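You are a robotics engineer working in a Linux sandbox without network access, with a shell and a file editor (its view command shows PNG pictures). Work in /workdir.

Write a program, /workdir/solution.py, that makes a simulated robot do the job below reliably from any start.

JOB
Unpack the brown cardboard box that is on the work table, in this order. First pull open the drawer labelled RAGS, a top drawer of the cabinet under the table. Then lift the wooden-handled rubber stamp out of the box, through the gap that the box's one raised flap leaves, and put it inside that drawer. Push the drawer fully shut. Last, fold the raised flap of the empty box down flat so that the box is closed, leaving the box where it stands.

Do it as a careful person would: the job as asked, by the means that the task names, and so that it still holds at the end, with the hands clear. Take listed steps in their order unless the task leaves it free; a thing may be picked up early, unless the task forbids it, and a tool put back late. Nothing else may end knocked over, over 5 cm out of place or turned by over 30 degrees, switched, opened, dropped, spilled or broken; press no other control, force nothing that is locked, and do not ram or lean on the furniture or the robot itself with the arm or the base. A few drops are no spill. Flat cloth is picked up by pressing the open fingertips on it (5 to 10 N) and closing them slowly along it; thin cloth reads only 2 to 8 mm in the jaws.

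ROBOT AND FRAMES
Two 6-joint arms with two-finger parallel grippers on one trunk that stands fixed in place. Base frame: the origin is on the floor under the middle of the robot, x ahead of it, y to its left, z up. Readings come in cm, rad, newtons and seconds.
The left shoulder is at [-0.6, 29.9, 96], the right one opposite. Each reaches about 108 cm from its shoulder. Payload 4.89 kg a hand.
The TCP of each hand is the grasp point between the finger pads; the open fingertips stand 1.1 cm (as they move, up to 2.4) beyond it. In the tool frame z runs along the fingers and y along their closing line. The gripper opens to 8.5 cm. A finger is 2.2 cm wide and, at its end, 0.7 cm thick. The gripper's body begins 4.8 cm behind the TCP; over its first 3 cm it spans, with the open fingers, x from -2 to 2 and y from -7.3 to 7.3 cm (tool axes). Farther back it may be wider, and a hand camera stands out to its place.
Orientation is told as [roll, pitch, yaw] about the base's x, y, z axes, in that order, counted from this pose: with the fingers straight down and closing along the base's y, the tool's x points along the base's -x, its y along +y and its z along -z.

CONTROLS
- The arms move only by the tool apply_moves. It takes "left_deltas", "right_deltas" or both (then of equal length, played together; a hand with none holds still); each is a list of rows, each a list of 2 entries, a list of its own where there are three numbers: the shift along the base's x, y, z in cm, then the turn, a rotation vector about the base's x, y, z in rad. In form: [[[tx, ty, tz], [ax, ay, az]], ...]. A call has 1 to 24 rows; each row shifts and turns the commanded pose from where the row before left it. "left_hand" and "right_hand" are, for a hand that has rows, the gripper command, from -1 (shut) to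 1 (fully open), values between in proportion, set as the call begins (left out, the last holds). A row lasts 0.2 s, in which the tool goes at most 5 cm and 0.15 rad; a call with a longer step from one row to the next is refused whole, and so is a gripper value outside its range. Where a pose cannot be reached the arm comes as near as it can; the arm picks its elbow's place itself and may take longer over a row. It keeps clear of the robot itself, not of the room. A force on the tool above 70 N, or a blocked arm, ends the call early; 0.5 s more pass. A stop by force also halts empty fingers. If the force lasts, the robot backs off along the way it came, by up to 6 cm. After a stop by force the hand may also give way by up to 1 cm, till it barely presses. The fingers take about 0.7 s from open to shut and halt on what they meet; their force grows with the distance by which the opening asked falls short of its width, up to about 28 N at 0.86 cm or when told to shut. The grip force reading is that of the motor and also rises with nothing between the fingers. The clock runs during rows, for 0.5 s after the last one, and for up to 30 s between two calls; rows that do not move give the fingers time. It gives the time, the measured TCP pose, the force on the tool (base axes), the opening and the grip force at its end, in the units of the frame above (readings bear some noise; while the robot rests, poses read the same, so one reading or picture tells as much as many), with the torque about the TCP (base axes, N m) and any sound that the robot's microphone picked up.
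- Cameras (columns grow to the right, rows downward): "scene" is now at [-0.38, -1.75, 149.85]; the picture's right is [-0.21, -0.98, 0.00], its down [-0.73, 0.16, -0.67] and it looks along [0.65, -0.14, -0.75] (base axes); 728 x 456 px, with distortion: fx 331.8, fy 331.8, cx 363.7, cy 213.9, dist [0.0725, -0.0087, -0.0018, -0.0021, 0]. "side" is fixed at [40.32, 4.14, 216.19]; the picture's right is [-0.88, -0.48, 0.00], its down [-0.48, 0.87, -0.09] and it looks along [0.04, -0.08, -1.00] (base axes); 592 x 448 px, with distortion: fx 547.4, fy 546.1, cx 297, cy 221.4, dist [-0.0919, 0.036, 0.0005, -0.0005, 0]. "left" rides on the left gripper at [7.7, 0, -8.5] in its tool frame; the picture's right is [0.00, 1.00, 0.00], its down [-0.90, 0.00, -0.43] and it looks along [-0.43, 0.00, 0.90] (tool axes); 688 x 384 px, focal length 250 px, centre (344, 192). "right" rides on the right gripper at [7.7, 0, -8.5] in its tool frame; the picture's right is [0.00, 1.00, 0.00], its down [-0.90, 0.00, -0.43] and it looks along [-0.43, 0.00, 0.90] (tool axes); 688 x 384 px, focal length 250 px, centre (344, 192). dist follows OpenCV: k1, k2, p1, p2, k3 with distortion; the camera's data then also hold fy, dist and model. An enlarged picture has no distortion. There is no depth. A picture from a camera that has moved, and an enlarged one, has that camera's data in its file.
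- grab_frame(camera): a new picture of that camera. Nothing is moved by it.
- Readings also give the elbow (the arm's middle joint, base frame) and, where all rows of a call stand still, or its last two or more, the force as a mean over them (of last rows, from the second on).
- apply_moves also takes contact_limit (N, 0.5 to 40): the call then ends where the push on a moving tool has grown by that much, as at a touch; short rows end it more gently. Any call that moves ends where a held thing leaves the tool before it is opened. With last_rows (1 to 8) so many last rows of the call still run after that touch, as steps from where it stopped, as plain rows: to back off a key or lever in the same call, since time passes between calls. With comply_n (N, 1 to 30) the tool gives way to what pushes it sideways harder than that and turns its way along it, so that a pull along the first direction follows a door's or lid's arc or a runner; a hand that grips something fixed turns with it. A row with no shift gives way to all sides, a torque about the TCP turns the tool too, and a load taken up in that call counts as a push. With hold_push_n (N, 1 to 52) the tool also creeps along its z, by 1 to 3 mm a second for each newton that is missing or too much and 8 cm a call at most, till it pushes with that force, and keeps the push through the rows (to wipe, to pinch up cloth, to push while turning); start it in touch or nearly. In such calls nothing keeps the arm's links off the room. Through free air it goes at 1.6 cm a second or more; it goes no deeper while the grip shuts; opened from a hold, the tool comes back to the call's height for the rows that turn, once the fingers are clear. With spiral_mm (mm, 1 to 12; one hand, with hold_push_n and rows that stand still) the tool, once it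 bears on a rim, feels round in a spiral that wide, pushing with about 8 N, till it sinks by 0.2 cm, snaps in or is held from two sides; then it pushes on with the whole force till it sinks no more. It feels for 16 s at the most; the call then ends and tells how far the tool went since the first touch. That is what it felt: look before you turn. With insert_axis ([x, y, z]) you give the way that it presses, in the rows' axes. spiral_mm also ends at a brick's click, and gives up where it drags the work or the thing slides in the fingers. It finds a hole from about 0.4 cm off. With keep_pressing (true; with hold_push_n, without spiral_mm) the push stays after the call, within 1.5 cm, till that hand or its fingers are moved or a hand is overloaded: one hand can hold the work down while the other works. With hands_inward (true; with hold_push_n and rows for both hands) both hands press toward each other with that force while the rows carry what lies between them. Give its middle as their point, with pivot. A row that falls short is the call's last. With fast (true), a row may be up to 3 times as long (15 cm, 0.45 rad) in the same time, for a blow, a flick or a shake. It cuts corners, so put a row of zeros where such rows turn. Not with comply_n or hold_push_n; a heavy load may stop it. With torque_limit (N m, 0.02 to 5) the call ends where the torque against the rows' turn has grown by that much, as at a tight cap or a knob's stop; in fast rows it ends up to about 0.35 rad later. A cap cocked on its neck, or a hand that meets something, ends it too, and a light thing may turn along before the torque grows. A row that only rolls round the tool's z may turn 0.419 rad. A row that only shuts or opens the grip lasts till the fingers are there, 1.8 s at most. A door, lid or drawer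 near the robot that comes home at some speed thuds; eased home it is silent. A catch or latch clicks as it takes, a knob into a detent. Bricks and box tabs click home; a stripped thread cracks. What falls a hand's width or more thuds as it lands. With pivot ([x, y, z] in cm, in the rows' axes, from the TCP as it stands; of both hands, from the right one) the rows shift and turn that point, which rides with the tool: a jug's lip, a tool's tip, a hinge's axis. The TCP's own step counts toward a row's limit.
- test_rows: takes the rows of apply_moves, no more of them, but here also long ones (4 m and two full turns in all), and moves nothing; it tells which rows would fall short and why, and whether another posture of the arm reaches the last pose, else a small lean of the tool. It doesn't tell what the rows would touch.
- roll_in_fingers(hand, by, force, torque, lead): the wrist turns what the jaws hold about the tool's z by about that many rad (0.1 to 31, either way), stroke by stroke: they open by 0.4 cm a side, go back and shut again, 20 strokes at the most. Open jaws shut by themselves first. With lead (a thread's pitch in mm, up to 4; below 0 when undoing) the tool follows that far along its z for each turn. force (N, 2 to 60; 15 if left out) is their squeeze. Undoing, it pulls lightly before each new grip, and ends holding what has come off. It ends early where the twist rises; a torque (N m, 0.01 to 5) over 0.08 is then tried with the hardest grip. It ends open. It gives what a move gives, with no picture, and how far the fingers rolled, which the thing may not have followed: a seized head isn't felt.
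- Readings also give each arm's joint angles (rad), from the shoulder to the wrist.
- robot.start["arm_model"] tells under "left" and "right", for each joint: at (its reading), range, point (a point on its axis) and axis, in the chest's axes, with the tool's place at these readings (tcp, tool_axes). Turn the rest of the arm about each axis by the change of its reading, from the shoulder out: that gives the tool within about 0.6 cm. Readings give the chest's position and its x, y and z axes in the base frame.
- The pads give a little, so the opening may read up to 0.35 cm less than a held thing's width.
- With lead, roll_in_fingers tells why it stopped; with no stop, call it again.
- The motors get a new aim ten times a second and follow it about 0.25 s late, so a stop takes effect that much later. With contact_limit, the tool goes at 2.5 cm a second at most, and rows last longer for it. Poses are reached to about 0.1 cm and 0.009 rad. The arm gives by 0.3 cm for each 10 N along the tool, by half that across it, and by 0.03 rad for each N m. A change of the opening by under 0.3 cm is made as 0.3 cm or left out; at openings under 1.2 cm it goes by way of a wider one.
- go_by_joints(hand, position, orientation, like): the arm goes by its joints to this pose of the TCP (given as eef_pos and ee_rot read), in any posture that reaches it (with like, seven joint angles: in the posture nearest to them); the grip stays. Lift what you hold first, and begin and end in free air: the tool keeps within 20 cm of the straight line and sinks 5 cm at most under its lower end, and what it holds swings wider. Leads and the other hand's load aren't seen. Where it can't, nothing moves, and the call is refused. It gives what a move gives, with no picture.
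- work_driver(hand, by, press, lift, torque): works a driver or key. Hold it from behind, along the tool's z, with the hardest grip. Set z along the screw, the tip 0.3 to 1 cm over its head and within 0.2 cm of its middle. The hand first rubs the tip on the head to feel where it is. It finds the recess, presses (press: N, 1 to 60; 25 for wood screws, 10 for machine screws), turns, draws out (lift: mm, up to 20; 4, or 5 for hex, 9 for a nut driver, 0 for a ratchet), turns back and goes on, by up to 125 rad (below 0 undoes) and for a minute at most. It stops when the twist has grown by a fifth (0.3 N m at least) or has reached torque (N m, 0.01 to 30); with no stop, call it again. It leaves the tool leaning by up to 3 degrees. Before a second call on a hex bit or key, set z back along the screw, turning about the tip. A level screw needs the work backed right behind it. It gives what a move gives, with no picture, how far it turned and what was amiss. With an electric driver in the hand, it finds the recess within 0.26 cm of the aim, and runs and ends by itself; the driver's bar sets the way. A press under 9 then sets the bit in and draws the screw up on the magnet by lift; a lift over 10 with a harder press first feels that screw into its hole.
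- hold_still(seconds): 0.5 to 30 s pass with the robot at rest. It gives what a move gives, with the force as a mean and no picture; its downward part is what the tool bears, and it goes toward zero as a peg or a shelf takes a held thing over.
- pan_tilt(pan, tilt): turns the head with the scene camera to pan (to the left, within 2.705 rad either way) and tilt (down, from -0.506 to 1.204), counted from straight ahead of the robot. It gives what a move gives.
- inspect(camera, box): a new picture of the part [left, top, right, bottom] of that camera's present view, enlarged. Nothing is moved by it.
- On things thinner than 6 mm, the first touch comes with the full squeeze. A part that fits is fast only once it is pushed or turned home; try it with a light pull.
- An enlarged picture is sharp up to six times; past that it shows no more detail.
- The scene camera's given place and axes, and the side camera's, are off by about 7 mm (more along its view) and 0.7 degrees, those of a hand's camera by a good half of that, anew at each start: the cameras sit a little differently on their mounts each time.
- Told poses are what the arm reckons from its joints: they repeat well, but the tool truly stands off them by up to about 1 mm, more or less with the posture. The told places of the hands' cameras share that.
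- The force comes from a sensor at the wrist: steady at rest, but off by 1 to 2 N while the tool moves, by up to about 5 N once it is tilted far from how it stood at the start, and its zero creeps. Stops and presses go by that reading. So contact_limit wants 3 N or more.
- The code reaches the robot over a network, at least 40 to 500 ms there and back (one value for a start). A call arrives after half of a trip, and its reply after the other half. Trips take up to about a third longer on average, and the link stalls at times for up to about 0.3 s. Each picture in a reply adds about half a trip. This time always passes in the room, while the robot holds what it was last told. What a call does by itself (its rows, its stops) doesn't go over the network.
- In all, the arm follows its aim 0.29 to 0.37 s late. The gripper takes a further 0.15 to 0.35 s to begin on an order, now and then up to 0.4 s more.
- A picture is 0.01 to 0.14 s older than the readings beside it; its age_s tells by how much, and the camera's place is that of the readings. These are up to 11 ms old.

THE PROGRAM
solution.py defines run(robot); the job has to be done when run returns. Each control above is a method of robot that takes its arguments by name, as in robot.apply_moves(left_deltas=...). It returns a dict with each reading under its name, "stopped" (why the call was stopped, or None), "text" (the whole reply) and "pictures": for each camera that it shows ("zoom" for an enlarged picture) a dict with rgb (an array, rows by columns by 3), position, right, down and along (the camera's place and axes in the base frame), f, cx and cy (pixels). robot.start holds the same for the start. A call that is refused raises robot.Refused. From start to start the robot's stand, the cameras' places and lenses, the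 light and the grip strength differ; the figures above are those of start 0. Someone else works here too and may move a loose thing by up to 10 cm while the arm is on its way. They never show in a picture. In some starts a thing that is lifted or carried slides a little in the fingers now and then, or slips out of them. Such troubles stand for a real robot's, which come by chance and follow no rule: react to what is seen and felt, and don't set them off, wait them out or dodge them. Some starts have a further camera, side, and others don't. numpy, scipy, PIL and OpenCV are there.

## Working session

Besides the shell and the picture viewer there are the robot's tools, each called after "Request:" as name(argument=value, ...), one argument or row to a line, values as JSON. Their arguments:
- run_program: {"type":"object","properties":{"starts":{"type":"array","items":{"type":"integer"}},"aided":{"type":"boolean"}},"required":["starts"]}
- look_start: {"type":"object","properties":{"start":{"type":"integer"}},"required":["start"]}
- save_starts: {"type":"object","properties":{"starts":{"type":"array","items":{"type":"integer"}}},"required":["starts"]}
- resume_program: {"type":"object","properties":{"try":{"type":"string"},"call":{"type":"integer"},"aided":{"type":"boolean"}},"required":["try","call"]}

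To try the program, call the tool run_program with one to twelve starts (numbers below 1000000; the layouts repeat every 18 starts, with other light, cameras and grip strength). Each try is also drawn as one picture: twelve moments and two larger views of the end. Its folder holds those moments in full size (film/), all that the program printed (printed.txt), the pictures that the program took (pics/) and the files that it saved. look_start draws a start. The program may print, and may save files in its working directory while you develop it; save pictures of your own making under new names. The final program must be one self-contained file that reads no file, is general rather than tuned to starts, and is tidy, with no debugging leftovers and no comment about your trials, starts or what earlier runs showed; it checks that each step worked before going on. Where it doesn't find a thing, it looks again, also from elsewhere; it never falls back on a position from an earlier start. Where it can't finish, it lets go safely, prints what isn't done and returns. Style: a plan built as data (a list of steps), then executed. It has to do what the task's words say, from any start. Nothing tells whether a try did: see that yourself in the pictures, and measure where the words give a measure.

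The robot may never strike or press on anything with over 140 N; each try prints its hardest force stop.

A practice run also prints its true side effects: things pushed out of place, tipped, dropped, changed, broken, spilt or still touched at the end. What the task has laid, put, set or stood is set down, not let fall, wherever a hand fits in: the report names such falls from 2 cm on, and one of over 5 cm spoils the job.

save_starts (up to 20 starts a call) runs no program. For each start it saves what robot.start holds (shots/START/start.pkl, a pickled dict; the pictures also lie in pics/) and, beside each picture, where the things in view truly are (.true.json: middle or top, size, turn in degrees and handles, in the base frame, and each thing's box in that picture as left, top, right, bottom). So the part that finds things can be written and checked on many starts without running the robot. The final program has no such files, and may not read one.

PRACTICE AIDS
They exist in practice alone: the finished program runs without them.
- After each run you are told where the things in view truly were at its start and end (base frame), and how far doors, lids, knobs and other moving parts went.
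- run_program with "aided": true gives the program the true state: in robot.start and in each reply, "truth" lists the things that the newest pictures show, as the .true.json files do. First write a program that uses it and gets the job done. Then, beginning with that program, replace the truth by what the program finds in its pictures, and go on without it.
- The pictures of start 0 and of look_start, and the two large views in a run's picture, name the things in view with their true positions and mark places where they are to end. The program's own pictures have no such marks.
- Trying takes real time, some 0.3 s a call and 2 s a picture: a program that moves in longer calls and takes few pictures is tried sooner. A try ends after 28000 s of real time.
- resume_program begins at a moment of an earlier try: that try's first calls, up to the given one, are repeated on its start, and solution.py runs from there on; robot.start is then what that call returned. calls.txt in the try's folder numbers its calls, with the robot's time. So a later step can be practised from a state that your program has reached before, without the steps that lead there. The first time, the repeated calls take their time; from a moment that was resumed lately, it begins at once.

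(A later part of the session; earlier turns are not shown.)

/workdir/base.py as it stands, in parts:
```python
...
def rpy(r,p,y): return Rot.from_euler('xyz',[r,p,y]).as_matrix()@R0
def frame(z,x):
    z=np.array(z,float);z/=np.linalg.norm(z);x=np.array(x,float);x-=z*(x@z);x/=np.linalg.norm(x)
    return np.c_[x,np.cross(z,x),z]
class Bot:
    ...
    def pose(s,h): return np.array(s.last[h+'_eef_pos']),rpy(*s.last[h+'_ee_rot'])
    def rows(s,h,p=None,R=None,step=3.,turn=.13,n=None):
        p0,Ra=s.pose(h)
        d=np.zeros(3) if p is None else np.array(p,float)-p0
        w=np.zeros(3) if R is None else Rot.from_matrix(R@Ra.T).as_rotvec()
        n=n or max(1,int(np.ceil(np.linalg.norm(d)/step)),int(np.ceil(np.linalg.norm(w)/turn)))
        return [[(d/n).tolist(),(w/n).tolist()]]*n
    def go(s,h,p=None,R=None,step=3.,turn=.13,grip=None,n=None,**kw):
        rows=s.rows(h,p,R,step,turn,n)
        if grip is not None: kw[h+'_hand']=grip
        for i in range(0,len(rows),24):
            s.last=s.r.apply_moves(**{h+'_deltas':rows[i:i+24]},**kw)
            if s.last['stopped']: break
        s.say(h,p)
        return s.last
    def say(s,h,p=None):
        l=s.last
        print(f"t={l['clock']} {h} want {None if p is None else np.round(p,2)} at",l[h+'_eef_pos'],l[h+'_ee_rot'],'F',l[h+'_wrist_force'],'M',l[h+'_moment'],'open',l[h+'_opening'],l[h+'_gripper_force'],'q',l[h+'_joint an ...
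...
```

View /tmp/c.png

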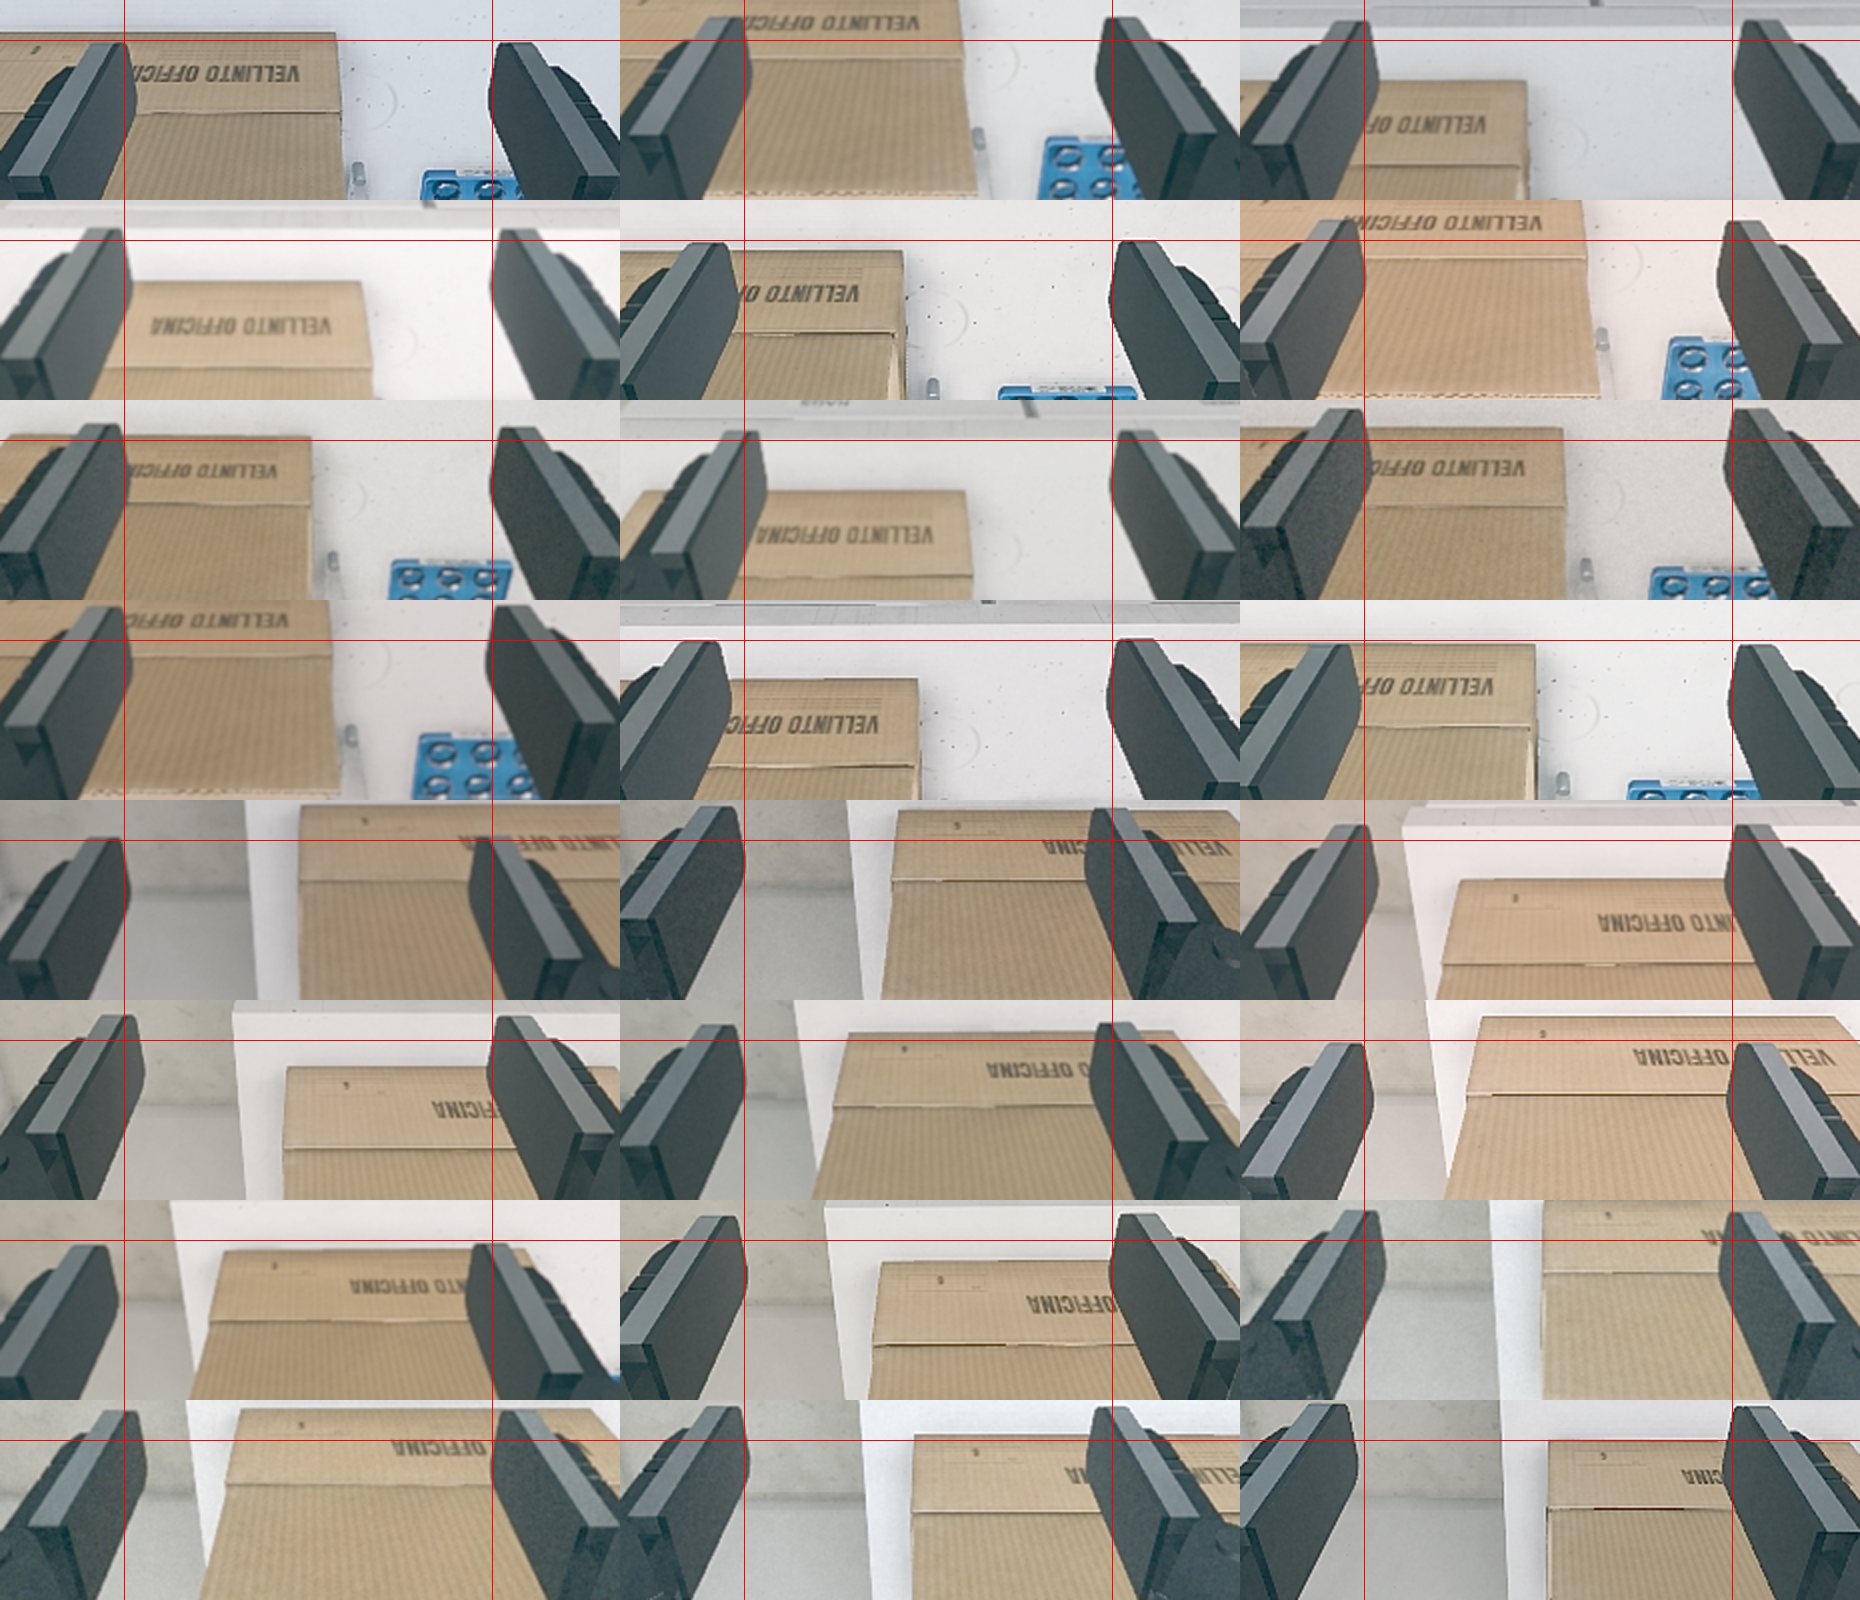

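```bash
cd /workdir; cat base.py > solution.py; cat >> solution.py <<'E'
def run(robot):
    b=Bot(robot);T={};log=[]
    def pic(c,tag,box=None):
        r=robot.inspect(camera=c,box=box) if box else robot.grab_frame(camera=c)
        for t in r['truth']:
            if t['name'] in T and np.abs(np.array(t['centre'])-T[t['name']]['centre']).max()>.25 and t['name'] not in ('rag drawer',): print('   CHANGED',tag,t['name'],T[t['name']]['centre'],t['centre'],t.get('yaw'),t.get('tilt'))
            T[t['name']]=t
        log.append((tag,c,list(r['pictures'].values())[0],r['truth'],{k:v for k,v in b.last.items() if k not in('pictures','truth')}))
        pickle.dump(log,open('log.pkl','wb'))
    for t in robot.start['truth']: T[t['name']]=t
    rl=b.rows('left',[30,29,130],rpy(0,-.55,-.5),n=8);rr=b.rows('right',[30,-29,130],rpy(0,-.55,.5),n=8)
    b.last=robot.apply_moves(left_deltas=rl,right_deltas=rr);b.say('left');b.say('right')
    robot.pan_tilt(pan=0,tilt=.8)
    for c in('scene','left','right'):pic(c,'survey')
    H=np.array(T['rag drawer']['handles'][0]);S=np.array(T['rubber stamp']['handles'][0])
    h='left' if S[1]>0 else 'right';s=1 if h=='left' else -1;o='right' if h=='left' else 'left'
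    p=log[0][2]
    for q in (H,H+[0,48,0],H+[0,0,-15.5]):
        d=q-p['position'];u=p['cx']+p['f']*(d@p['right'])/(d@p['along']);v=p['cy']+p['f']*(d@p['down'])/(d@p['along'])
        pic('scene','label',[int(u-70),int(v-55),int(u+70),int(v+30)])
    a=np.radians(42);z=np.array([np.sin(a),0,-np.cos(a)])
    R=frame(z,[0,s,0])
    b.go(h,H-z*26,R,grip=0.0); pic(h,'h26')
    b.go(h,H-z*13+[-8,0,-2],R); pic(h,'h13')
    b.go(h,H-z*6,R); pic(h,'h6')
    b.go(h,H-z*.5+[.25,0,.25],R,step=1,contact_limit=8)
    b.go(h,grip=-1,n=7,comply_n=3)
    p0=b.pose(h)[0]
    b.go(h,p0-[22,-1,0],step=1.5,comply_n=6)
    p=b.pose(h)[0]
    b.go(h,grip=0,n=4)
    b.go(h,p-z*4)
    Rv=frame([0,0,-1],[0,s,0])
    b.go(h,p+[-1,0,25],Rv,grip=1)
    pic('scene','drawer');pic(o,'drawer')
    b.go(h,[H[0]-6,H[1]-s*5,106],Rv); pic(h,'drawer')
    a=np.radians(20)
    Rl=frame([np.sin(a),0,-np.cos(a)],[0,s,0])
    b.go(h,[H[0]-6,H[1],127],Rl);pic('scene','box2');pic(o,'box2')
    b.go(h,[S[0],S[1]-s*4,127],Rl); pic(h,'top')
    S=np.array(T['rubber stamp']['handles'][0])
    g=np.radians(37);Rg=frame([0,0,-1],[np.sin(g),s*np.cos(g),0])
    b.go(h,[S[0],S[1],116],Rg,grip=0.1); pic(h,'s116')
    S=np.array(T['rubber stamp']['handles'][0])
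    b.go(h,[S[0],S[1],109],Rg); pic(h,'s109')
    S=np.array(T['rubber stamp']['handles'][0])
    b.go(h,S+[0,0,.2],Rg,step=.5,contact_limit=3.5)
    b.go(h,grip=-1,n=5); pic(h,'grip')
    Rgl=Rot.from_rotvec([0,-a,0]).as_matrix()@Rg
    Q=np.array([H[0]-8,H[1]-4.5,0])
    for q,r in (([S[0],S[1],114],Rg),([S[0]-1,S[1],128.5],Rgl),([H[0]-4,H[1],128.5],Rgl),(Q+[0,0,102],Rg),(Q+[0,0,85],Rg)):
        b.go(h,q,r,step=2.5)
        if b.last['stopped'] or b.last[h+'_opening']<2:
            print('LOST',b.last['text']);robot.hold_still(seconds=1)
            for c in('scene','left','right'):pic(c,'lost')
            return
        if q[2] in(114,102):pic(h,'carry')
    b.go(h,Q+[0,0,79],Rg,step=.25,contact_limit=3.5)
    b.go(h,grip=.2,n=5)
    b.go(h,Q+[0,0,100],Rg); pic(h,'placed')
    b.go(h,p-z*5+[0,0,20],R,grip=0)
    b.go(h,p-z*5,R)
    b.go(h,p,R,step=1,contact_limit=8)
    b.go(h,grip=-1,n=7,comply_n=3)
    b.go(h,p0-[1.5,0,0],R,step=1.5,comply_n=6)
    b.go(h,p0+[1,0,0],R,step=.25,contact_limit=10)
    b.go(h,grip=0,n=4)
    b.go(h,H-z*12,R);pic(h,'shut')
    def tool(deg): return rpy(0,-np.radians(deg),0)
    b.go(h,[H[0]-6,H[1],117],tool(50),grip=-1);pic(h,'flap');pic('scene','flap');pic(o,'flap')
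    P=np.array(T['cardboard box front flap']['pivot'])
    def tip(ang,r,off,deg):
        a=np.radians(ang)
        return P+r*np.array([np.sin(a),0,np.cos(a)])+off*np.array([-np.cos(a),0,np.sin(a)])-2.4*tool(deg)[:,2]
    for ang,deg in((-6,50),(10,50),(30,45),(50,35),(70,20),(85,10)):
        b.go(h,tip(ang,10,1,deg),tool(deg),step=1)
    b.go(h,tip(90,10,-1,10),step=.2,contact_limit=4)
    b.go(h,tip(90,10,12,10))
    b.go(h,[30,s*29,130],rpy(0,-.55,-s*.5),grip=1)
    for c in('scene','left','right'):pic(c,'end')
E
```

```text
(no output)
```

Request:
run_program(
  starts=[1,2,3,4,5,6,7,8,9,10,11,12],
  aided=true,
)

```text
start 1: the program crashed; ended at 31 s after 21 calls; force stops 0; side effects: none; picture: runs/005_start1/film.png
truly, at the start (base frame, cm): rag drawer middle [64.4, -4.5, 80.0], slid to 0.0 (shut 0.0, open 40.0); rubber stamp middle [64.0, -6.0, 98.5], turned 0.0 degrees; cardboard box front flap middle [56.1, -6.0, 112.2], turned to 6.0 degrees (shut -90.0, open 60.0); cardboard box left flap middle [70.0, 5.6, 105.2], turned to -90.0 degrees (shut -90.0, open 60.0)
truly, at the end (base frame, cm): rag drawer middle [42.5, -4.5, 80.0], slid to 21.9 (shut 0.0, open 40.0); rubber stamp middle [64.0, -6.0, 98.5], turned 0.0 degrees; rag drawer top [52.1, -4.5, 75.7], turned 0.0 degrees; cardboard box front flap middle [56.1, -6.0, 112.2], turned to 6.0 degrees (shut -90.0, open 60.0); nail brush middle [38.1, -17.0, 77.4], turned 0.0 degrees; shop rag middle [45.0, 2.0, 75.8], its own corners [[39.6, -10.4, 75.8], [39.8, -10.3, 76.0], [38.8, 13.6, 76.0], [38.6, 13.6, 75.8]], 52% lying open
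truly, parts that move: rag drawer slides from 0 (shut) to 400 (open) mm: 0 at the start, 0 to 219 on the way, 219 at the end; cardboard box front flap turns from -90 (shut) to 60 (open) degrees: 6 at the start, 6 to 6 on the way, 6 at the end; cardboard box left flap turns from -90 (shut) to 60 (open) degrees: -90 at the start, -90 to -90 on the way, -90 at the end; cardboard box right flap turns from -90 (shut) to 60 (open) degrees: -90 at the start, -90 to -90 on the way, -90 at the end; card drawer slides from 0 (shut) to 400 (open) mm: 0 at the start, 0 to 0 on the way, 0 at the end; cardboard box back flap turns from -90 (shut) to 60 (open) degrees: -90 at the start, -90 to -90 on the way, -90 at the end
ight want [ 28.8   -4.5  100.82] at [28.9, -4.59, 100.83] [-0.74, 0.0, 1.567] F [0.0, 1.1, 0.0] M [-0.11, 0.0, -0.07] open 4.28 0.1 q [1.037, -0.11, 0.0, 2.332, 2.655, 2.192, -0.672] STOP None []
t=12.1 right want [29.5  -4.5  89.16] at [29.43, -4.53, 89.1] [-0.731, 0.0, 1.576] F [0.0, 1.0, 0.1] M [-0.09, 0.02, -0.04] open 4.28 0.0 q [1.019, 0.204, 0.0, 2.459, 3.105, 2.175, -0.696] STOP None []
t=14.3 right want [42.19 -4.5  85.96] at [42.22, -4.43, 85.98] [-0.733, 0.002, 1.571] F [-0.2, 0.4, 0.4] M [-0.06, -0.01, -0.01] open 4.28 0.2 q [0.761, 0.419, 0.0, 2.337, 3.33, 2.053, -0.955] STOP None []
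t=17.5 right want [46.12 -4.5  82.12] at [46.06, -4.46, 82.08] [-0.735, 0.002, 1.568] F [0.3, 0.9, 0.4] M [-0.1, 0.07, -0.03] open 4.28 0.1 q [0.702, 0.565, 0.0, 2.279, 3.445, 2.021, -1.009] STOP None []
t=20.2 right want None at [45.89, -4.47, 81.98] [-0.733, 0.0, 1.566] F [-1.0, 0.5, 0.2] M [0.15, 0.02, 0.28] open 1.36 37.9 q [0.703, 0.567, 0.0, 2.281, 3.449, 2.021, -1.004] STOP None []
t=24.0 right want [23.89 -3.47 81.98] at [23.98, -4.46, 81.97] [-0.73, -0.021, 1.594] F [3.0, -2.0, 0.0] M [-0.01, 0.06, -0.51] open 1.36 37.6 q [1.148, 0.424, 0.0, 2.524, 3.332, 2.208, -0.567] STOP None []
t=26.9 right want None at [23.98, -4.46, 81.97] [-0.73, -0.025, 1.59] F [0.1, 0.9, 0.1] M [-0.09, -0.01, -0.04] open 4.23 0.0 q [1.147, 0.424, 0.0, 2.524, 3.334, 2.206, -0.562] STOP None []
t=28.0 right want [21.3  -4.46 84.94] at [21.19, -4.36, 85.07] [-0.731, -0.019, 1.611] F [0.3, 1.1, -0.1] M [-0.1, 0.0, -0.07] open 4.2 0.0 q [1.223, 0.286, 0.0, 2.525, 3.156, 2.231, -0.499] STOP None []
t=30.4 right want [ 22.98  -4.46 106.97] at [22.9, -4.55, 106.98] [-0.004, -0.004, 1.574] F [0.0, -0.3, -0.2] M [0.04, 0.01, -0.02] open 8.52 0.0 q [0.815, -0.237, 0.0, 1.965, 1.733, 1.573, -0.759] STOP None []
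Traceback (most recent call last):
  File "solution.py", line 66, in run
    pic('scene','drawer');pic(o,'drawer')
    ~~~^^^^^^^^^^^^^^^^^^
  File "solution.py", line 37, in pic
    if t['name'] in T and np.abs(np.array(t['centre'])-T[t['name']]['centre']).max()>.25 and t['name'] not in ('rag drawer',): print('   CHANGED',tag,t['name'],T[t['name']]['centre'],t['centre'],t.get('yaw'),t.get('tilt'))
                                          ~^^^^^^^^^^
KeyError: 'centre'

start 2: the program crashed; ended at 30 s after 21 calls; force stops 0; side effects: none; picture: runs/005_start2/film.png
truly, at the start (base frame, cm): rag drawer middle [74.4, -4.5, 80.0], slid to 0.0 (shut 0.0, open 40.0); rubber stamp middle [74.0, -6.0, 98.5], turned 0.0 degrees; cardboard box front flap middle [66.1, -6.0, 112.2], turned to 6.0 degrees (shut -90.0, open 60.0)
truly, at the end (base frame, cm): rag drawer middle [52.5, -4.5, 80.0], slid to 21.9 (shut 0.0, open 40.0); rubber stamp middle [74.0, -6.0, 98.5], turned 0.0 degrees; rag drawer top [62.1, -4.5, 75.7], turned 0.0 degrees; cardboard box front flap middle [66.1, -6.0, 112.2], turned to 6.0 degrees (shut -90.0, open 60.0); nail brush middle [48.1, -17.0, 77.4], turned 0.0 degrees; shop rag middle [55.0, 2.0, 75.8], its own corners [[49.6, -10.4, 75.8], [49.8, -10.3, 76.0], [48.8, 13.6, 76.0], [48.6, 13.6, 75.8]], 52% lying open
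truly, parts that move: rag drawer slides from 0 (shut) to 400 (open) mm: 0 at the start, 0 to 219 on the way, 219 at the end; cardboard box front flap turns from -90 (shut) to 60 (open) degrees: 6 at the start, 6 to 6 on the way, 6 at the end; cardboard box left flap turns from -90 (shut) to 60 (open) degrees: -90 at the start, -90 to -90 on the way, -90 at the end; cardboard box right flap turns from -90 (shut) to 60 (open) degrees: -90 at the start, -90 to -90 on the way, -90 at the end; card drawer slides from 0 (shut) to 400 (open) mm: 0 at the start, 0 to 0 on the way, 0 at the end; cardboard box back flap turns from -90 (shut) to 60 (open) degrees: -90 at the start, -90 to -90 on the way, -90 at the end
38.8   -4.5  100.82] at [38.92, -4.43, 100.68] [-0.732, 0.0, 1.569] F [0.8, 0.3, -0.3] M [-0.05, 0.01, -0.03] open 4.2 0.0 q [0.82, 0.003, 0.0, 2.258, 2.812, 2.08, -0.897] STOP None []
t=12.2 right want [39.5  -4.5  89.16] at [39.54, -4.53, 89.25] [-0.732, -0.002, 1.569] F [0.6, 0.9, -0.3] M [-0.08, 0.0, -0.07] open 4.2 0.1 q [0.806, 0.295, 0.0, 2.363, 3.213, 2.073, -0.909] STOP None []
t=14.2 right want [52.19 -4.5  85.96] at [52.21, -4.51, 85.94] [-0.733, 0.002, 1.576] F [0.1, 1.0, -0.7] M [-0.1, -0.1, -0.08] open 4.2 0.0 q [0.613, 0.508, 0.0, 2.175, 3.32, 1.965, -1.096] STOP None []
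t=17.4 right want [56.12 -4.5  82.12] at [56.09, -4.48, 82.07] [-0.733, 0.002, 1.567] F [0.3, 0.8, -0.2] M [-0.07, -0.03, -0.05] open 4.2 0.1 q [0.571, 0.641, 0.0, 2.096, 3.384, 1.944, -1.124] STOP None []
t=20.2 right want None at [55.94, -4.46, 81.93] [-0.731, 0.002, 1.565] F [-2.8, 0.7, -0.4] M [-0.11, 0.01, -0.43] open 1.37 40.0 q [0.571, 0.642, 0.0, 2.098, 3.384, 1.944, -1.121] STOP None []
t=24.0 right want [33.94 -3.46 81.93] at [34.02, -4.47, 81.93] [-0.735, -0.003, 1.572] F [2.4, -5.9, -0.5] M [0.07, 0.12, -0.1] open 1.37 39.5 q [0.918, 0.494, 0.0, 2.442, 3.44, 2.129, -0.801] STOP None []
t=26.4 right want None at [34.01, -4.47, 81.93] [-0.733, -0.005, 1.572] F [0.9, 0.9, -0.7] M [-0.08, -0.01, -0.07] open 4.2 0.2 q [0.916, 0.492, 0.0, 2.443, 3.442, 2.128, -0.801] STOP None []
t=27.5 right want [31.34 -4.47 84.9 ] at [31.25, -4.32, 85.02] [-0.733, -0.005, 1.581] F [0.6, 0.9, -0.9] M [-0.09, -0.07, -0.08] open 4.2 0.0 q [0.977, 0.365, 0.0, 2.464, 3.304, 2.152, -0.745] STOP None []
t=30.1 right want [ 33.02  -4.47 106.93] at [33.01, -4.51, 107.02] [0.002, -0.002, 1.567] F [0.4, 0.2, -0.5] M [-0.04, 0.05, -0.01] open 8.52 0.1 q [0.651, -0.103, 0.0, 1.854, 1.752, 1.569, -0.915] STOP None []
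Traceback (most recent call last):
  File "solution.py", line 66, in run
    pic('scene','drawer');pic(o,'drawer')
    ~~~^^^^^^^^^^^^^^^^^^
  File "solution.py", line 37, in pic
    if t['name'] in T and np.abs(np.array(t['centre'])-T[t['name']]['centre']).max()>.25 and t['name'] not in ('rag drawer',): print('   CHANGED',tag,t['name'],T[t['name']]['centre'],t['centre'],t.get('yaw'),t.get('tilt'))
                                          ~^^^^^^^^^^
KeyError: 'centre'

start 3: the program crashed; ended at 35 s after 21 calls; force stops 0; side effects: none; picture: runs/005_start3/film.png
truly, at the start (base frame, cm): rag drawer middle [74.4, 5.5, 80.0], slid to 0.0 (shut 0.0, open 40.0); rubber stamp middle [74.0, 4.0, 98.5], turned 0.0 degrees; cardboard box front flap middle [66.1, 4.0, 112.2], turned to 6.0 degrees (shut -90.0, open 60.0)
truly, at the end (base frame, cm): rag drawer middle [52.5, 5.5, 80.0], slid to 21.88 (shut 0.0, open 40.0); rubber stamp middle [74.0, 4.0, 98.5], turned 0.0 degrees; rag drawer top [62.1, 5.5, 75.7], turned 0.0 degrees; cardboard box front flap middle [66.1, 4.0, 112.2], turned to 6.0 degrees (shut -90.0, open 60.0); nail brush middle [48.1, -7.0, 77.4], turned 0.0 degrees; shop rag middle [55.0, 12.0, 75.8], its own corners [[49.6, -0.4, 75.8], [49.8, -0.3, 76.0], [48.9, 23.6, 76.0], [48.6, 23.6, 75.8]], 52% lying open
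truly, parts that move: rag drawer slides from 0 (shut) to 400 (open) mm: 0 at the start, 0 to 218.8 on the way, 218.8 at the end; cardboard box front flap turns from -90 (shut) to 60 (open) degrees: 6 at the start, 6 to 6 on the way, 6 at the end; cardboard box left flap turns from -90 (shut) to 60 (open) degrees: -90 at the start, -90 to -90 on the way, -90 at the end; cardboard box right flap turns from -90 (shut) to 60 (open) degrees: -90 at the start, -90 to -90 on the way, -90 at the end; card drawer slides from 0 (shut) to 400 (open) mm: 0 at the start, 0 to 0 on the way, 0 at the end; cardboard box back flap turns from -90 (shut) to 60 (open) degrees: -90 at the start, -90 to -90 on the way, -90 at the end
P None []
t=11.4 left want [ 38.8    5.5  100.82] at [38.74, 5.51, 100.83] [0.729, 0.007, -1.569] F [1.9, 0.5, 1.5] M [-0.06, 0.41, -0.05] open 4.24 0.1 q [0.806, -0.021, 0.0, 2.279, 2.808, 2.077, -0.911] STOP None []
t=13.8 left want [39.5   5.5  89.16] at [39.45, 5.49, 89.22] [0.737, -0.003, -1.568] F [2.2, 0.6, 1.5] M [-0.06, 0.41, -0.06] open 4.24 0.2 q [0.792, 0.286, 0.0, 2.389, 3.241, 2.068, -0.922] STOP None []
t=16.5 left want [52.19  5.5  85.96] at [52.26, 5.53, 85.93] [0.726, 0.002, -1.574] F [1.8, 0.8, 1.5] M [-0.09, 0.39, -0.09] open 4.24 0.0 q [0.592, 0.497, 0.0, 2.194, 3.327, 1.95, -1.108] STOP None []
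t=20.3 left want [56.12  5.5  82.12] at [56.11, 5.46, 82.18] [0.736, 0.002, -1.572] F [2.0, 0.9, 1.6] M [-0.12, 0.4, -0.08] open 4.24 0.1 q [0.552, 0.634, 0.0, 2.117, 3.409, 1.929, -1.145] STOP None []
t=23.3 left want None at [55.79, 5.44, 81.94] [0.733, 0.003, -1.574] F [-1.8, -0.1, 1.3] M [0.13, 0.47, 0.13] open 1.36 32.9 q [0.553, 0.635, 0.0, 2.122, 3.412, 1.93, -1.145] STOP None []
t=27.3 left want [33.79  6.44 81.94] at [33.94, 5.45, 81.97] [0.742, 0.007, -1.56] F [4.2, -6.0, 1.3] M [0.18, 0.41, -0.26] open 1.36 32.9 q [0.911, 0.49, 0.0, 2.461, 3.452, 2.142, -0.803] STOP None []
t=30.1 left want None at [33.94, 5.45, 81.97] [0.74, 0.009, -1.564] F [2.3, 0.8, 1.1] M [-0.1, 0.41, -0.09] open 4.24 0.1 q [0.911, 0.49, 0.0, 2.461, 3.451, 2.142, -0.806] STOP None []
t=31.6 left want [31.26  5.45 84.94] at [31.17, 5.65, 85.0] [0.742, 0.009, -1.547] F [2.8, 0.6, 1.1] M [-0.09, 0.46, -0.06] open 4.24 0.1 q [0.976, 0.354, 0.0, 2.484, 3.292, 2.18, -0.719] STOP None []
t=34.2 left want [ 32.94   5.45 106.97] at [32.89, 5.43, 107.05] [0.0, -0.006, -1.567] F [0.3, -0.5, -0.8] M [0.07, 0.03, 0.0] open 8.52 0.1 q [0.635, -0.126, 0.0, 1.874, 1.751, 1.567, -0.932] STOP None []
Traceback (most recent call last):
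  File "solution.py", line 66, in run
    pic('scene','drawer');pic(o,'drawer')
    ~~~^^^^^^^^^^^^^^^^^^
  File "solution.py", line 37, in pic
    if t['name'] in T and np.abs(np.array(t['centre'])-T[t['name']]['centre']).max()>.25 and t['name'] not in ('rag drawer',): print('   CHANGED',tag,t['name'],T[t['name']]['centre'],t['centre'],t.get('yaw'),t.get('tilt'))
                                          ~^^^^^^^^^^
KeyError: 'centre'

start 4: the program crashed; ended at 28 s after 21 calls; force stops 0; side effects: none; picture: runs/005_start4/film.png
truly, at the start (base frame, cm): rag drawer middle [69.4, -4.5, 80.0], slid to 0.0 (shut 0.0, open 40.0); rubber stamp middle [69.0, -6.0, 98.5], turned 0.0 degrees; cardboard box front flap middle [61.1, -6.0, 112.2], turned to 6.0 degrees (shut -90.0, open 60.0)
truly, at the end (base frame, cm): rag drawer middle [47.5, -4.5, 80.0], slid to 21.86 (shut 0.0, open 40.0); rubber stamp middle [69.0, -6.0, 98.5], turned 0.0 degrees; rag drawer top [57.1, -4.5, 75.7], turned 0.0 degrees; cardboard box front flap middle [61.1, -6.0, 112.2], turned to 6.0 degrees (shut -90.0, open 60.0); nail brush middle [43.1, -17.0, 77.4], turned 0.0 degrees; shop rag middle [50.0, 2.0, 75.8], its own corners [[44.6, -10.4, 75.8], [44.8, -10.3, 76.0], [43.9, 13.6, 76.0], [43.6, 13.6, 75.8]], 52% lying open
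truly, parts that move: rag drawer slides from 0 (shut) to 400 (open) mm: 0 at the start, 0 to 218.6 on the way, 218.6 at the end; cardboard box front flap turns from -90 (shut) to 60 (open) degrees: 6 at the start, 6 to 6 on the way, 6 at the end; cardboard box left flap turns from -90 (shut) to 60 (open) degrees: -90 at the start, -90 to -90 on the way, -90 at the end; cardboard box right flap turns from -90 (shut) to 60 (open) degrees: -90 at the start, -90 to -90 on the way, -90 at the end; card drawer slides from 0 (shut) to 400 (open) mm: 0 at the start, 0 to 0 on the way, 0 at the end; cardboard box back flap turns from -90 (shut) to 60 (open) degrees: -90 at the start, -90 to -90 on the way, -90 at the end
.5  100.82] at [33.69, -4.55, 100.75] [-0.733, -0.004, 1.571] F [-1.8, 1.7, 0.8] M [-0.13, -0.11, -0.1] open 4.28 0.1 q [0.922, -0.063, 0.0, 2.307, 2.745, 2.131, -0.794] STOP None []
t=9.8 right want [34.5  -4.5  89.16] at [34.59, -4.53, 89.2] [-0.731, -0.004, 1.569] F [-2.5, 1.6, 1.0] M [-0.14, -0.16, -0.09] open 4.28 0.0 q [0.904, 0.248, 0.0, 2.419, 3.175, 2.122, -0.81] STOP None []
t=11.7 right want [47.19 -4.5  85.96] at [47.17, -4.42, 85.89] [-0.729, 0.005, 1.569] F [-2.5, 1.1, 0.5] M [-0.08, -0.21, -0.04] open 4.28 0.2 q [0.684, 0.463, 0.0, 2.258, 3.323, 2.011, -1.026] STOP None []
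t=14.7 right want [51.12 -4.5  82.12] at [51.14, -4.49, 82.14] [-0.74, 0.005, 1.578] F [-1.6, 0.8, 1.2] M [-0.06, -0.05, -0.01] open 4.28 0.1 q [0.628, 0.604, 0.0, 2.194, 3.433, 1.977, -1.086] STOP None []
t=17.5 right want None at [50.88, -4.48, 81.93] [-0.74, -0.003, 1.568] F [-5.0, 0.8, -0.9] M [-0.04, -0.12, 0.1] open 1.36 22.6 q [0.632, 0.609, 0.0, 2.199, 3.444, 1.981, -1.07] STOP None []
t=21.2 right want [28.88 -3.48 81.93] at [29.02, -4.48, 81.94] [-0.736, -0.016, 1.583] F [1.5, -1.9, 1.2] M [-0.13, 0.09, -0.35] open 1.36 22.9 q [1.026, 0.464, 0.0, 2.492, 3.412, 2.171, -0.693] STOP None []
t=24.2 right want None at [29.01, -4.48, 81.94] [-0.736, -0.018, 1.581] F [-1.5, 1.6, 1.1] M [-0.11, -0.04, -0.09] open 4.24 0.1 q [1.026, 0.466, 0.0, 2.492, 3.416, 2.171, -0.693] STOP None []
t=25.3 right want [26.34 -4.48 84.91] at [26.18, -4.44, 85.03] [-0.738, -0.009, 1.59] F [-2.2, 1.9, 0.4] M [-0.15, -0.17, -0.14] open 4.24 0.1 q [1.098, 0.326, 0.0, 2.503, 3.243, 2.201, -0.625] STOP None []
t=27.7 right want [ 28.02  -4.48 106.94] at [27.97, -4.49, 107.0] [0.0, -0.003, 1.565] F [-0.2, -0.6, 0.1] M [0.08, -0.04, 0.01] open 8.52 0.1 q [0.726, -0.175, 0.0, 1.916, 1.745, 1.567, -0.841] STOP None []
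Traceback (most recent call last):
  File "solution.py", line 66, in run
    pic('scene','drawer');pic(o,'drawer')
    ~~~^^^^^^^^^^^^^^^^^^
  File "solution.py", line 37, in pic
    if t['name'] in T and np.abs(np.array(t['centre'])-T[t['name']]['centre']).max()>.25 and t['name'] not in ('rag drawer',): print('   CHANGED',tag,t['name'],T[t['name']]['centre'],t['centre'],t.get('yaw'),t.get('tilt'))
                                          ~^^^^^^^^^^
KeyError: 'centre'

start 5: the program crashed; ended at 28 s after 21 calls; force stops 0; side effects: none; picture: runs/005_start5/film.png
truly, at the start (base frame, cm): rag drawer middle [64.4, -4.5, 80.0], slid to 0.0 (shut 0.0, open 40.0); rubber stamp middle [64.0, -6.0, 98.5], turned 0.0 degrees; cardboard box front flap middle [56.1, -6.0, 112.2], turned to 6.0 degrees (shut -90.0, open 60.0); cardboard box left flap middle [70.0, 5.6, 105.2], turned to -90.0 degrees (shut -90.0, open 60.0); cardboard box right flap middle [70.0, -17.6, 105.2], turned to -90.0 degrees (shut -90.0, open 60.0)
truly, at the end (base frame, cm): rag drawer middle [42.5, -4.5, 80.0], slid to 21.9 (shut 0.0, open 40.0); rubber stamp middle [64.0, -6.0, 98.5], turned 0.0 degrees; rag drawer top [52.1, -4.5, 75.7], turned 0.0 degrees; cardboard box front flap middle [56.1, -6.0, 112.2], turned to 6.0 degrees (shut -90.0, open 60.0); nail brush middle [38.1, -17.0, 77.4], turned 0.0 degrees; shop rag middle [45.0, 2.0, 75.8], its own corners [[39.6, -10.4, 75.8], [39.8, -10.3, 76.0], [38.8, 13.6, 76.0], [38.6, 13.6, 75.8]], 52% lying open
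truly, parts that move: rag drawer slides from 0 (shut) to 400 (open) mm: 0 at the start, 0 to 219 on the way, 219 at the end; cardboard box front flap turns from -90 (shut) to 60 (open) degrees: 6 at the start, 6 to 6 on the way, 6 at the end; cardboard box left flap turns from -90 (shut) to 60 (open) degrees: -90 at the start, -90 to -90 on the way, -90 at the end; cardboard box right flap turns from -90 (shut) to 60 (open) degrees: -90 at the start, -90 to -90 on the way, -90 at the end; card drawer slides from 0 (shut) to 400 (open) mm: 0 at the start, 0 to 0 on the way, 0 at the end; cardboard box back flap turns from -90 (shut) to 60 (open) degrees: -90 at the start, -90 to -90 on the way, -90 at the end
00.82] at [28.87, -4.45, 100.86] [-0.732, -0.002, 1.569] F [0.5, 1.5, -1.9] M [-0.16, -0.13, -0.15] open 4.29 0.2 q [1.035, -0.112, 0.0, 2.327, 2.644, 2.182, -0.672] STOP None []
t=11.3 right want [29.5  -4.5  89.16] at [29.52, -4.46, 89.27] [-0.732, -0.002, 1.569] F [0.2, 0.9, -1.3] M [-0.11, -0.11, -0.08] open 4.29 0.0 q [1.019, 0.201, 0.0, 2.454, 3.093, 2.176, -0.686] STOP None []
t=13.2 right want [42.19 -4.5  85.96] at [42.18, -4.54, 85.94] [-0.733, 0.001, 1.576] F [-0.5, 1.3, -1.4] M [-0.15, -0.19, -0.12] open 4.29 0.0 q [0.757, 0.419, 0.0, 2.342, 3.342, 2.047, -0.963] STOP None []
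t=16.2 right want [46.12 -4.5  82.12] at [46.1, -4.45, 82.06] [-0.733, 0.003, 1.567] F [-0.4, 0.5, -0.6] M [-0.06, -0.1, -0.04] open 4.29 0.1 q [0.7, 0.565, 0.0, 2.278, 3.444, 2.019, -1.011] STOP None []
t=18.9 right want None at [45.89, -4.46, 81.89] [-0.729, 0.002, 1.566] F [-2.3, 2.7, -1.2] M [-0.24, 0.02, -0.57] open 1.35 45.0 q [0.702, 0.567, 0.0, 2.281, 3.444, 2.019, -1.005] STOP None []
t=22.6 right want [23.89 -3.46 81.89] at [24.0, -4.44, 81.92] [-0.736, -0.005, 1.573] F [1.4, -2.7, -1.8] M [0.18, -0.29, -0.09] open 1.35 44.9 q [1.159, 0.424, 0.0, 2.51, 3.288, 2.231, -0.536] STOP None []
t=24.5 right want None at [23.91, -4.35, 82.0] [-0.735, -0.005, 1.583] F [0.1, 0.5, -1.8] M [-0.04, -0.16, -0.05] open 4.32 0.0 q [1.159, 0.422, 0.0, 2.512, 3.293, 2.227, -0.545] STOP None []
t=25.6 right want [21.32 -4.44 84.89] at [21.36, -4.47, 84.94] [-0.737, -0.005, 1.583] F [0.5, 1.3, -1.9] M [-0.12, -0.14, -0.13] open 4.32 0.1 q [1.227, 0.288, 0.0, 2.512, 3.112, 2.25, -0.464] STOP None []
t=28.0 right want [ 23.    -4.44 106.92] at [22.99, -4.46, 106.94] [0.004, 0.001, 1.571] F [-0.9, -0.1, 0.7] M [0.0, -0.14, -0.01] open 8.48 0.1 q [0.813, -0.229, 0.0, 1.958, 1.726, 1.571, -0.757] STOP None []
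Traceback (most recent call last):
  File "solution.py", line 66, in run
    pic('scene','drawer');pic(o,'drawer')
    ~~~^^^^^^^^^^^^^^^^^^
  File "solution.py", line 37, in pic
    if t['name'] in T and np.abs(np.array(t['centre'])-T[t['name']]['centre']).max()>.25 and t['name'] not in ('rag drawer',): print('   CHANGED',tag,t['name'],T[t['name']]['centre'],t['centre'],t.get('yaw'),t.get('tilt'))
                                          ~^^^^^^^^^^
KeyError: 'centre'

start 6: the program crashed; ended at 29 s after 21 calls; force stops 0; side effects: none; picture: runs/005_start6/film.png
truly, at the start (base frame, cm): rag drawer middle [74.4, -4.5, 80.0], slid to 0.0 (shut 0.0, open 40.0); rubber stamp middle [74.0, -6.0, 98.5], turned 0.0 degrees; cardboard box front flap middle [66.1, -6.0, 112.2], turned to 6.0 degrees (shut -90.0, open 60.0)
truly, at the end (base frame, cm): rag drawer middle [52.5, -4.5, 80.0], slid to 21.9 (shut 0.0, open 40.0); rubber stamp middle [74.0, -6.0, 98.5], turned 0.0 degrees; rag drawer top [62.1, -4.5, 75.7], turned 0.0 degrees; cardboard box front flap middle [66.1, -6.0, 112.2], turned to 6.0 degrees (shut -90.0, open 60.0); nail brush middle [48.1, -17.0, 77.4], turned 0.0 degrees; shop rag middle [55.0, 2.0, 75.8], its own corners [[49.6, -10.4, 75.8], [49.8, -10.3, 76.0], [48.8, 13.6, 76.0], [48.6, 13.6, 75.8]], 52% lying open
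truly, parts that move: rag drawer slides from 0 (shut) to 400 (open) mm: 0 at the start, 0 to 219 on the way, 219 at the end; cardboard box front flap turns from -90 (shut) to 60 (open) degrees: 6 at the start, 6 to 6 on the way, 6 at the end; cardboard box left flap turns from -90 (shut) to 60 (open) degrees: -90 at the start, -90 to -90 on the way, -90 at the end; cardboard box right flap turns from -90 (shut) to 60 (open) degrees: -90 at the start, -90 to -90 on the way, -90 at the end; card drawer slides from 0 (shut) to 400 (open) mm: 0 at the start, 0 to 0 on the way, 0 at the end; cardboard box back flap turns from -90 (shut) to 60 (open) degrees: -90 at the start, -90 to -90 on the way, -90 at the end
TOP None []
t=8.8 right want [ 38.8   -4.5  100.82] at [38.8, -4.61, 100.73] [-0.735, 0.0, 1.569] F [0.5, 0.5, 1.0] M [-0.09, 0.13, 0.03] open 4.24 0.0 q [0.82, 0.0, 0.0, 2.264, 2.815, 2.084, -0.897] STOP None []
t=10.7 right want [39.5  -4.5  89.16] at [39.53, -4.54, 89.2] [-0.735, 0.0, 1.571] F [0.5, 0.1, 1.2] M [-0.04, 0.15, 0.05] open 4.24 0.2 q [0.808, 0.297, 0.0, 2.365, 3.22, 2.077, -0.909] STOP None []
t=12.7 right want [52.19 -4.5  85.96] at [52.17, -4.48, 85.95] [-0.733, 0.0, 1.571] F [0.3, 0.1, 0.6] M [-0.07, 0.08, 0.06] open 4.24 0.0 q [0.614, 0.508, 0.0, 2.175, 3.314, 1.967, -1.087] STOP None []
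t=16.0 right want [56.12 -4.5  82.12] at [56.18, -4.44, 82.12] [-0.733, 0.0, 1.571] F [0.3, 0.5, 1.0] M [-0.11, 0.1, 0.01] open 4.24 0.1 q [0.567, 0.641, 0.0, 2.094, 3.386, 1.939, -1.127] STOP None []
t=18.7 right want None at [55.89, -4.43, 81.87] [-0.726, -0.002, 1.567] F [-2.9, -0.2, 1.1] M [0.2, 0.13, 0.36] open 1.36 40.3 q [0.569, 0.641, 0.0, 2.1, 3.381, 1.937, -1.121] STOP None []
t=22.5 right want [33.89 -3.43 81.87] at [34.0, -4.46, 81.88] [-0.737, -0.011, 1.576] F [3.4, -5.2, 0.7] M [0.04, 0.31, -0.22] open 1.36 39.8 q [0.916, 0.497, 0.0, 2.447, 3.457, 2.124, -0.806] STOP None []
t=25.1 right want None at [33.99, -4.47, 81.88] [-0.737, -0.011, 1.576] F [0.4, 0.6, 1.1] M [-0.08, 0.13, 0.0] open 4.2 0.2 q [0.915, 0.497, 0.0, 2.447, 3.459, 2.124, -0.806] STOP None []
t=26.3 right want [31.32 -4.46 84.85] at [31.23, -4.35, 84.99] [-0.738, -0.01, 1.585] F [0.3, 0.2, 0.4] M [-0.06, 0.09, 0.04] open 4.2 0.0 q [0.977, 0.368, 0.0, 2.47, 3.323, 2.15, -0.75] STOP None []
t=28.7 right want [ 33.    -4.46 106.88] at [32.96, -4.41, 106.97] [0.0, -0.005, 1.574] F [-0.2, 0.2, 0.1] M [-0.03, -0.04, 0.03] open 8.52 0.0 q [0.653, -0.105, 0.0, 1.859, 1.758, 1.566, -0.923] STOP None []
Traceback (most recent call last):
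  File "solution.py", line 66, in run
    pic('scene','drawer');pic(o,'drawer')
    ~~~^^^^^^^^^^^^^^^^^^
  File "solution.py", line 37, in pic
    if t['name'] in T and np.abs(np.array(t['centre'])-T[t['name']]['centre']).max()>.25 and t['name'] not in ('rag drawer',): print('   CHANGED',tag,t['name'],T[t['name']]['centre'],t['centre'],t.get('yaw'),t.get('tilt'))
                                          ~^^^^^^^^^^
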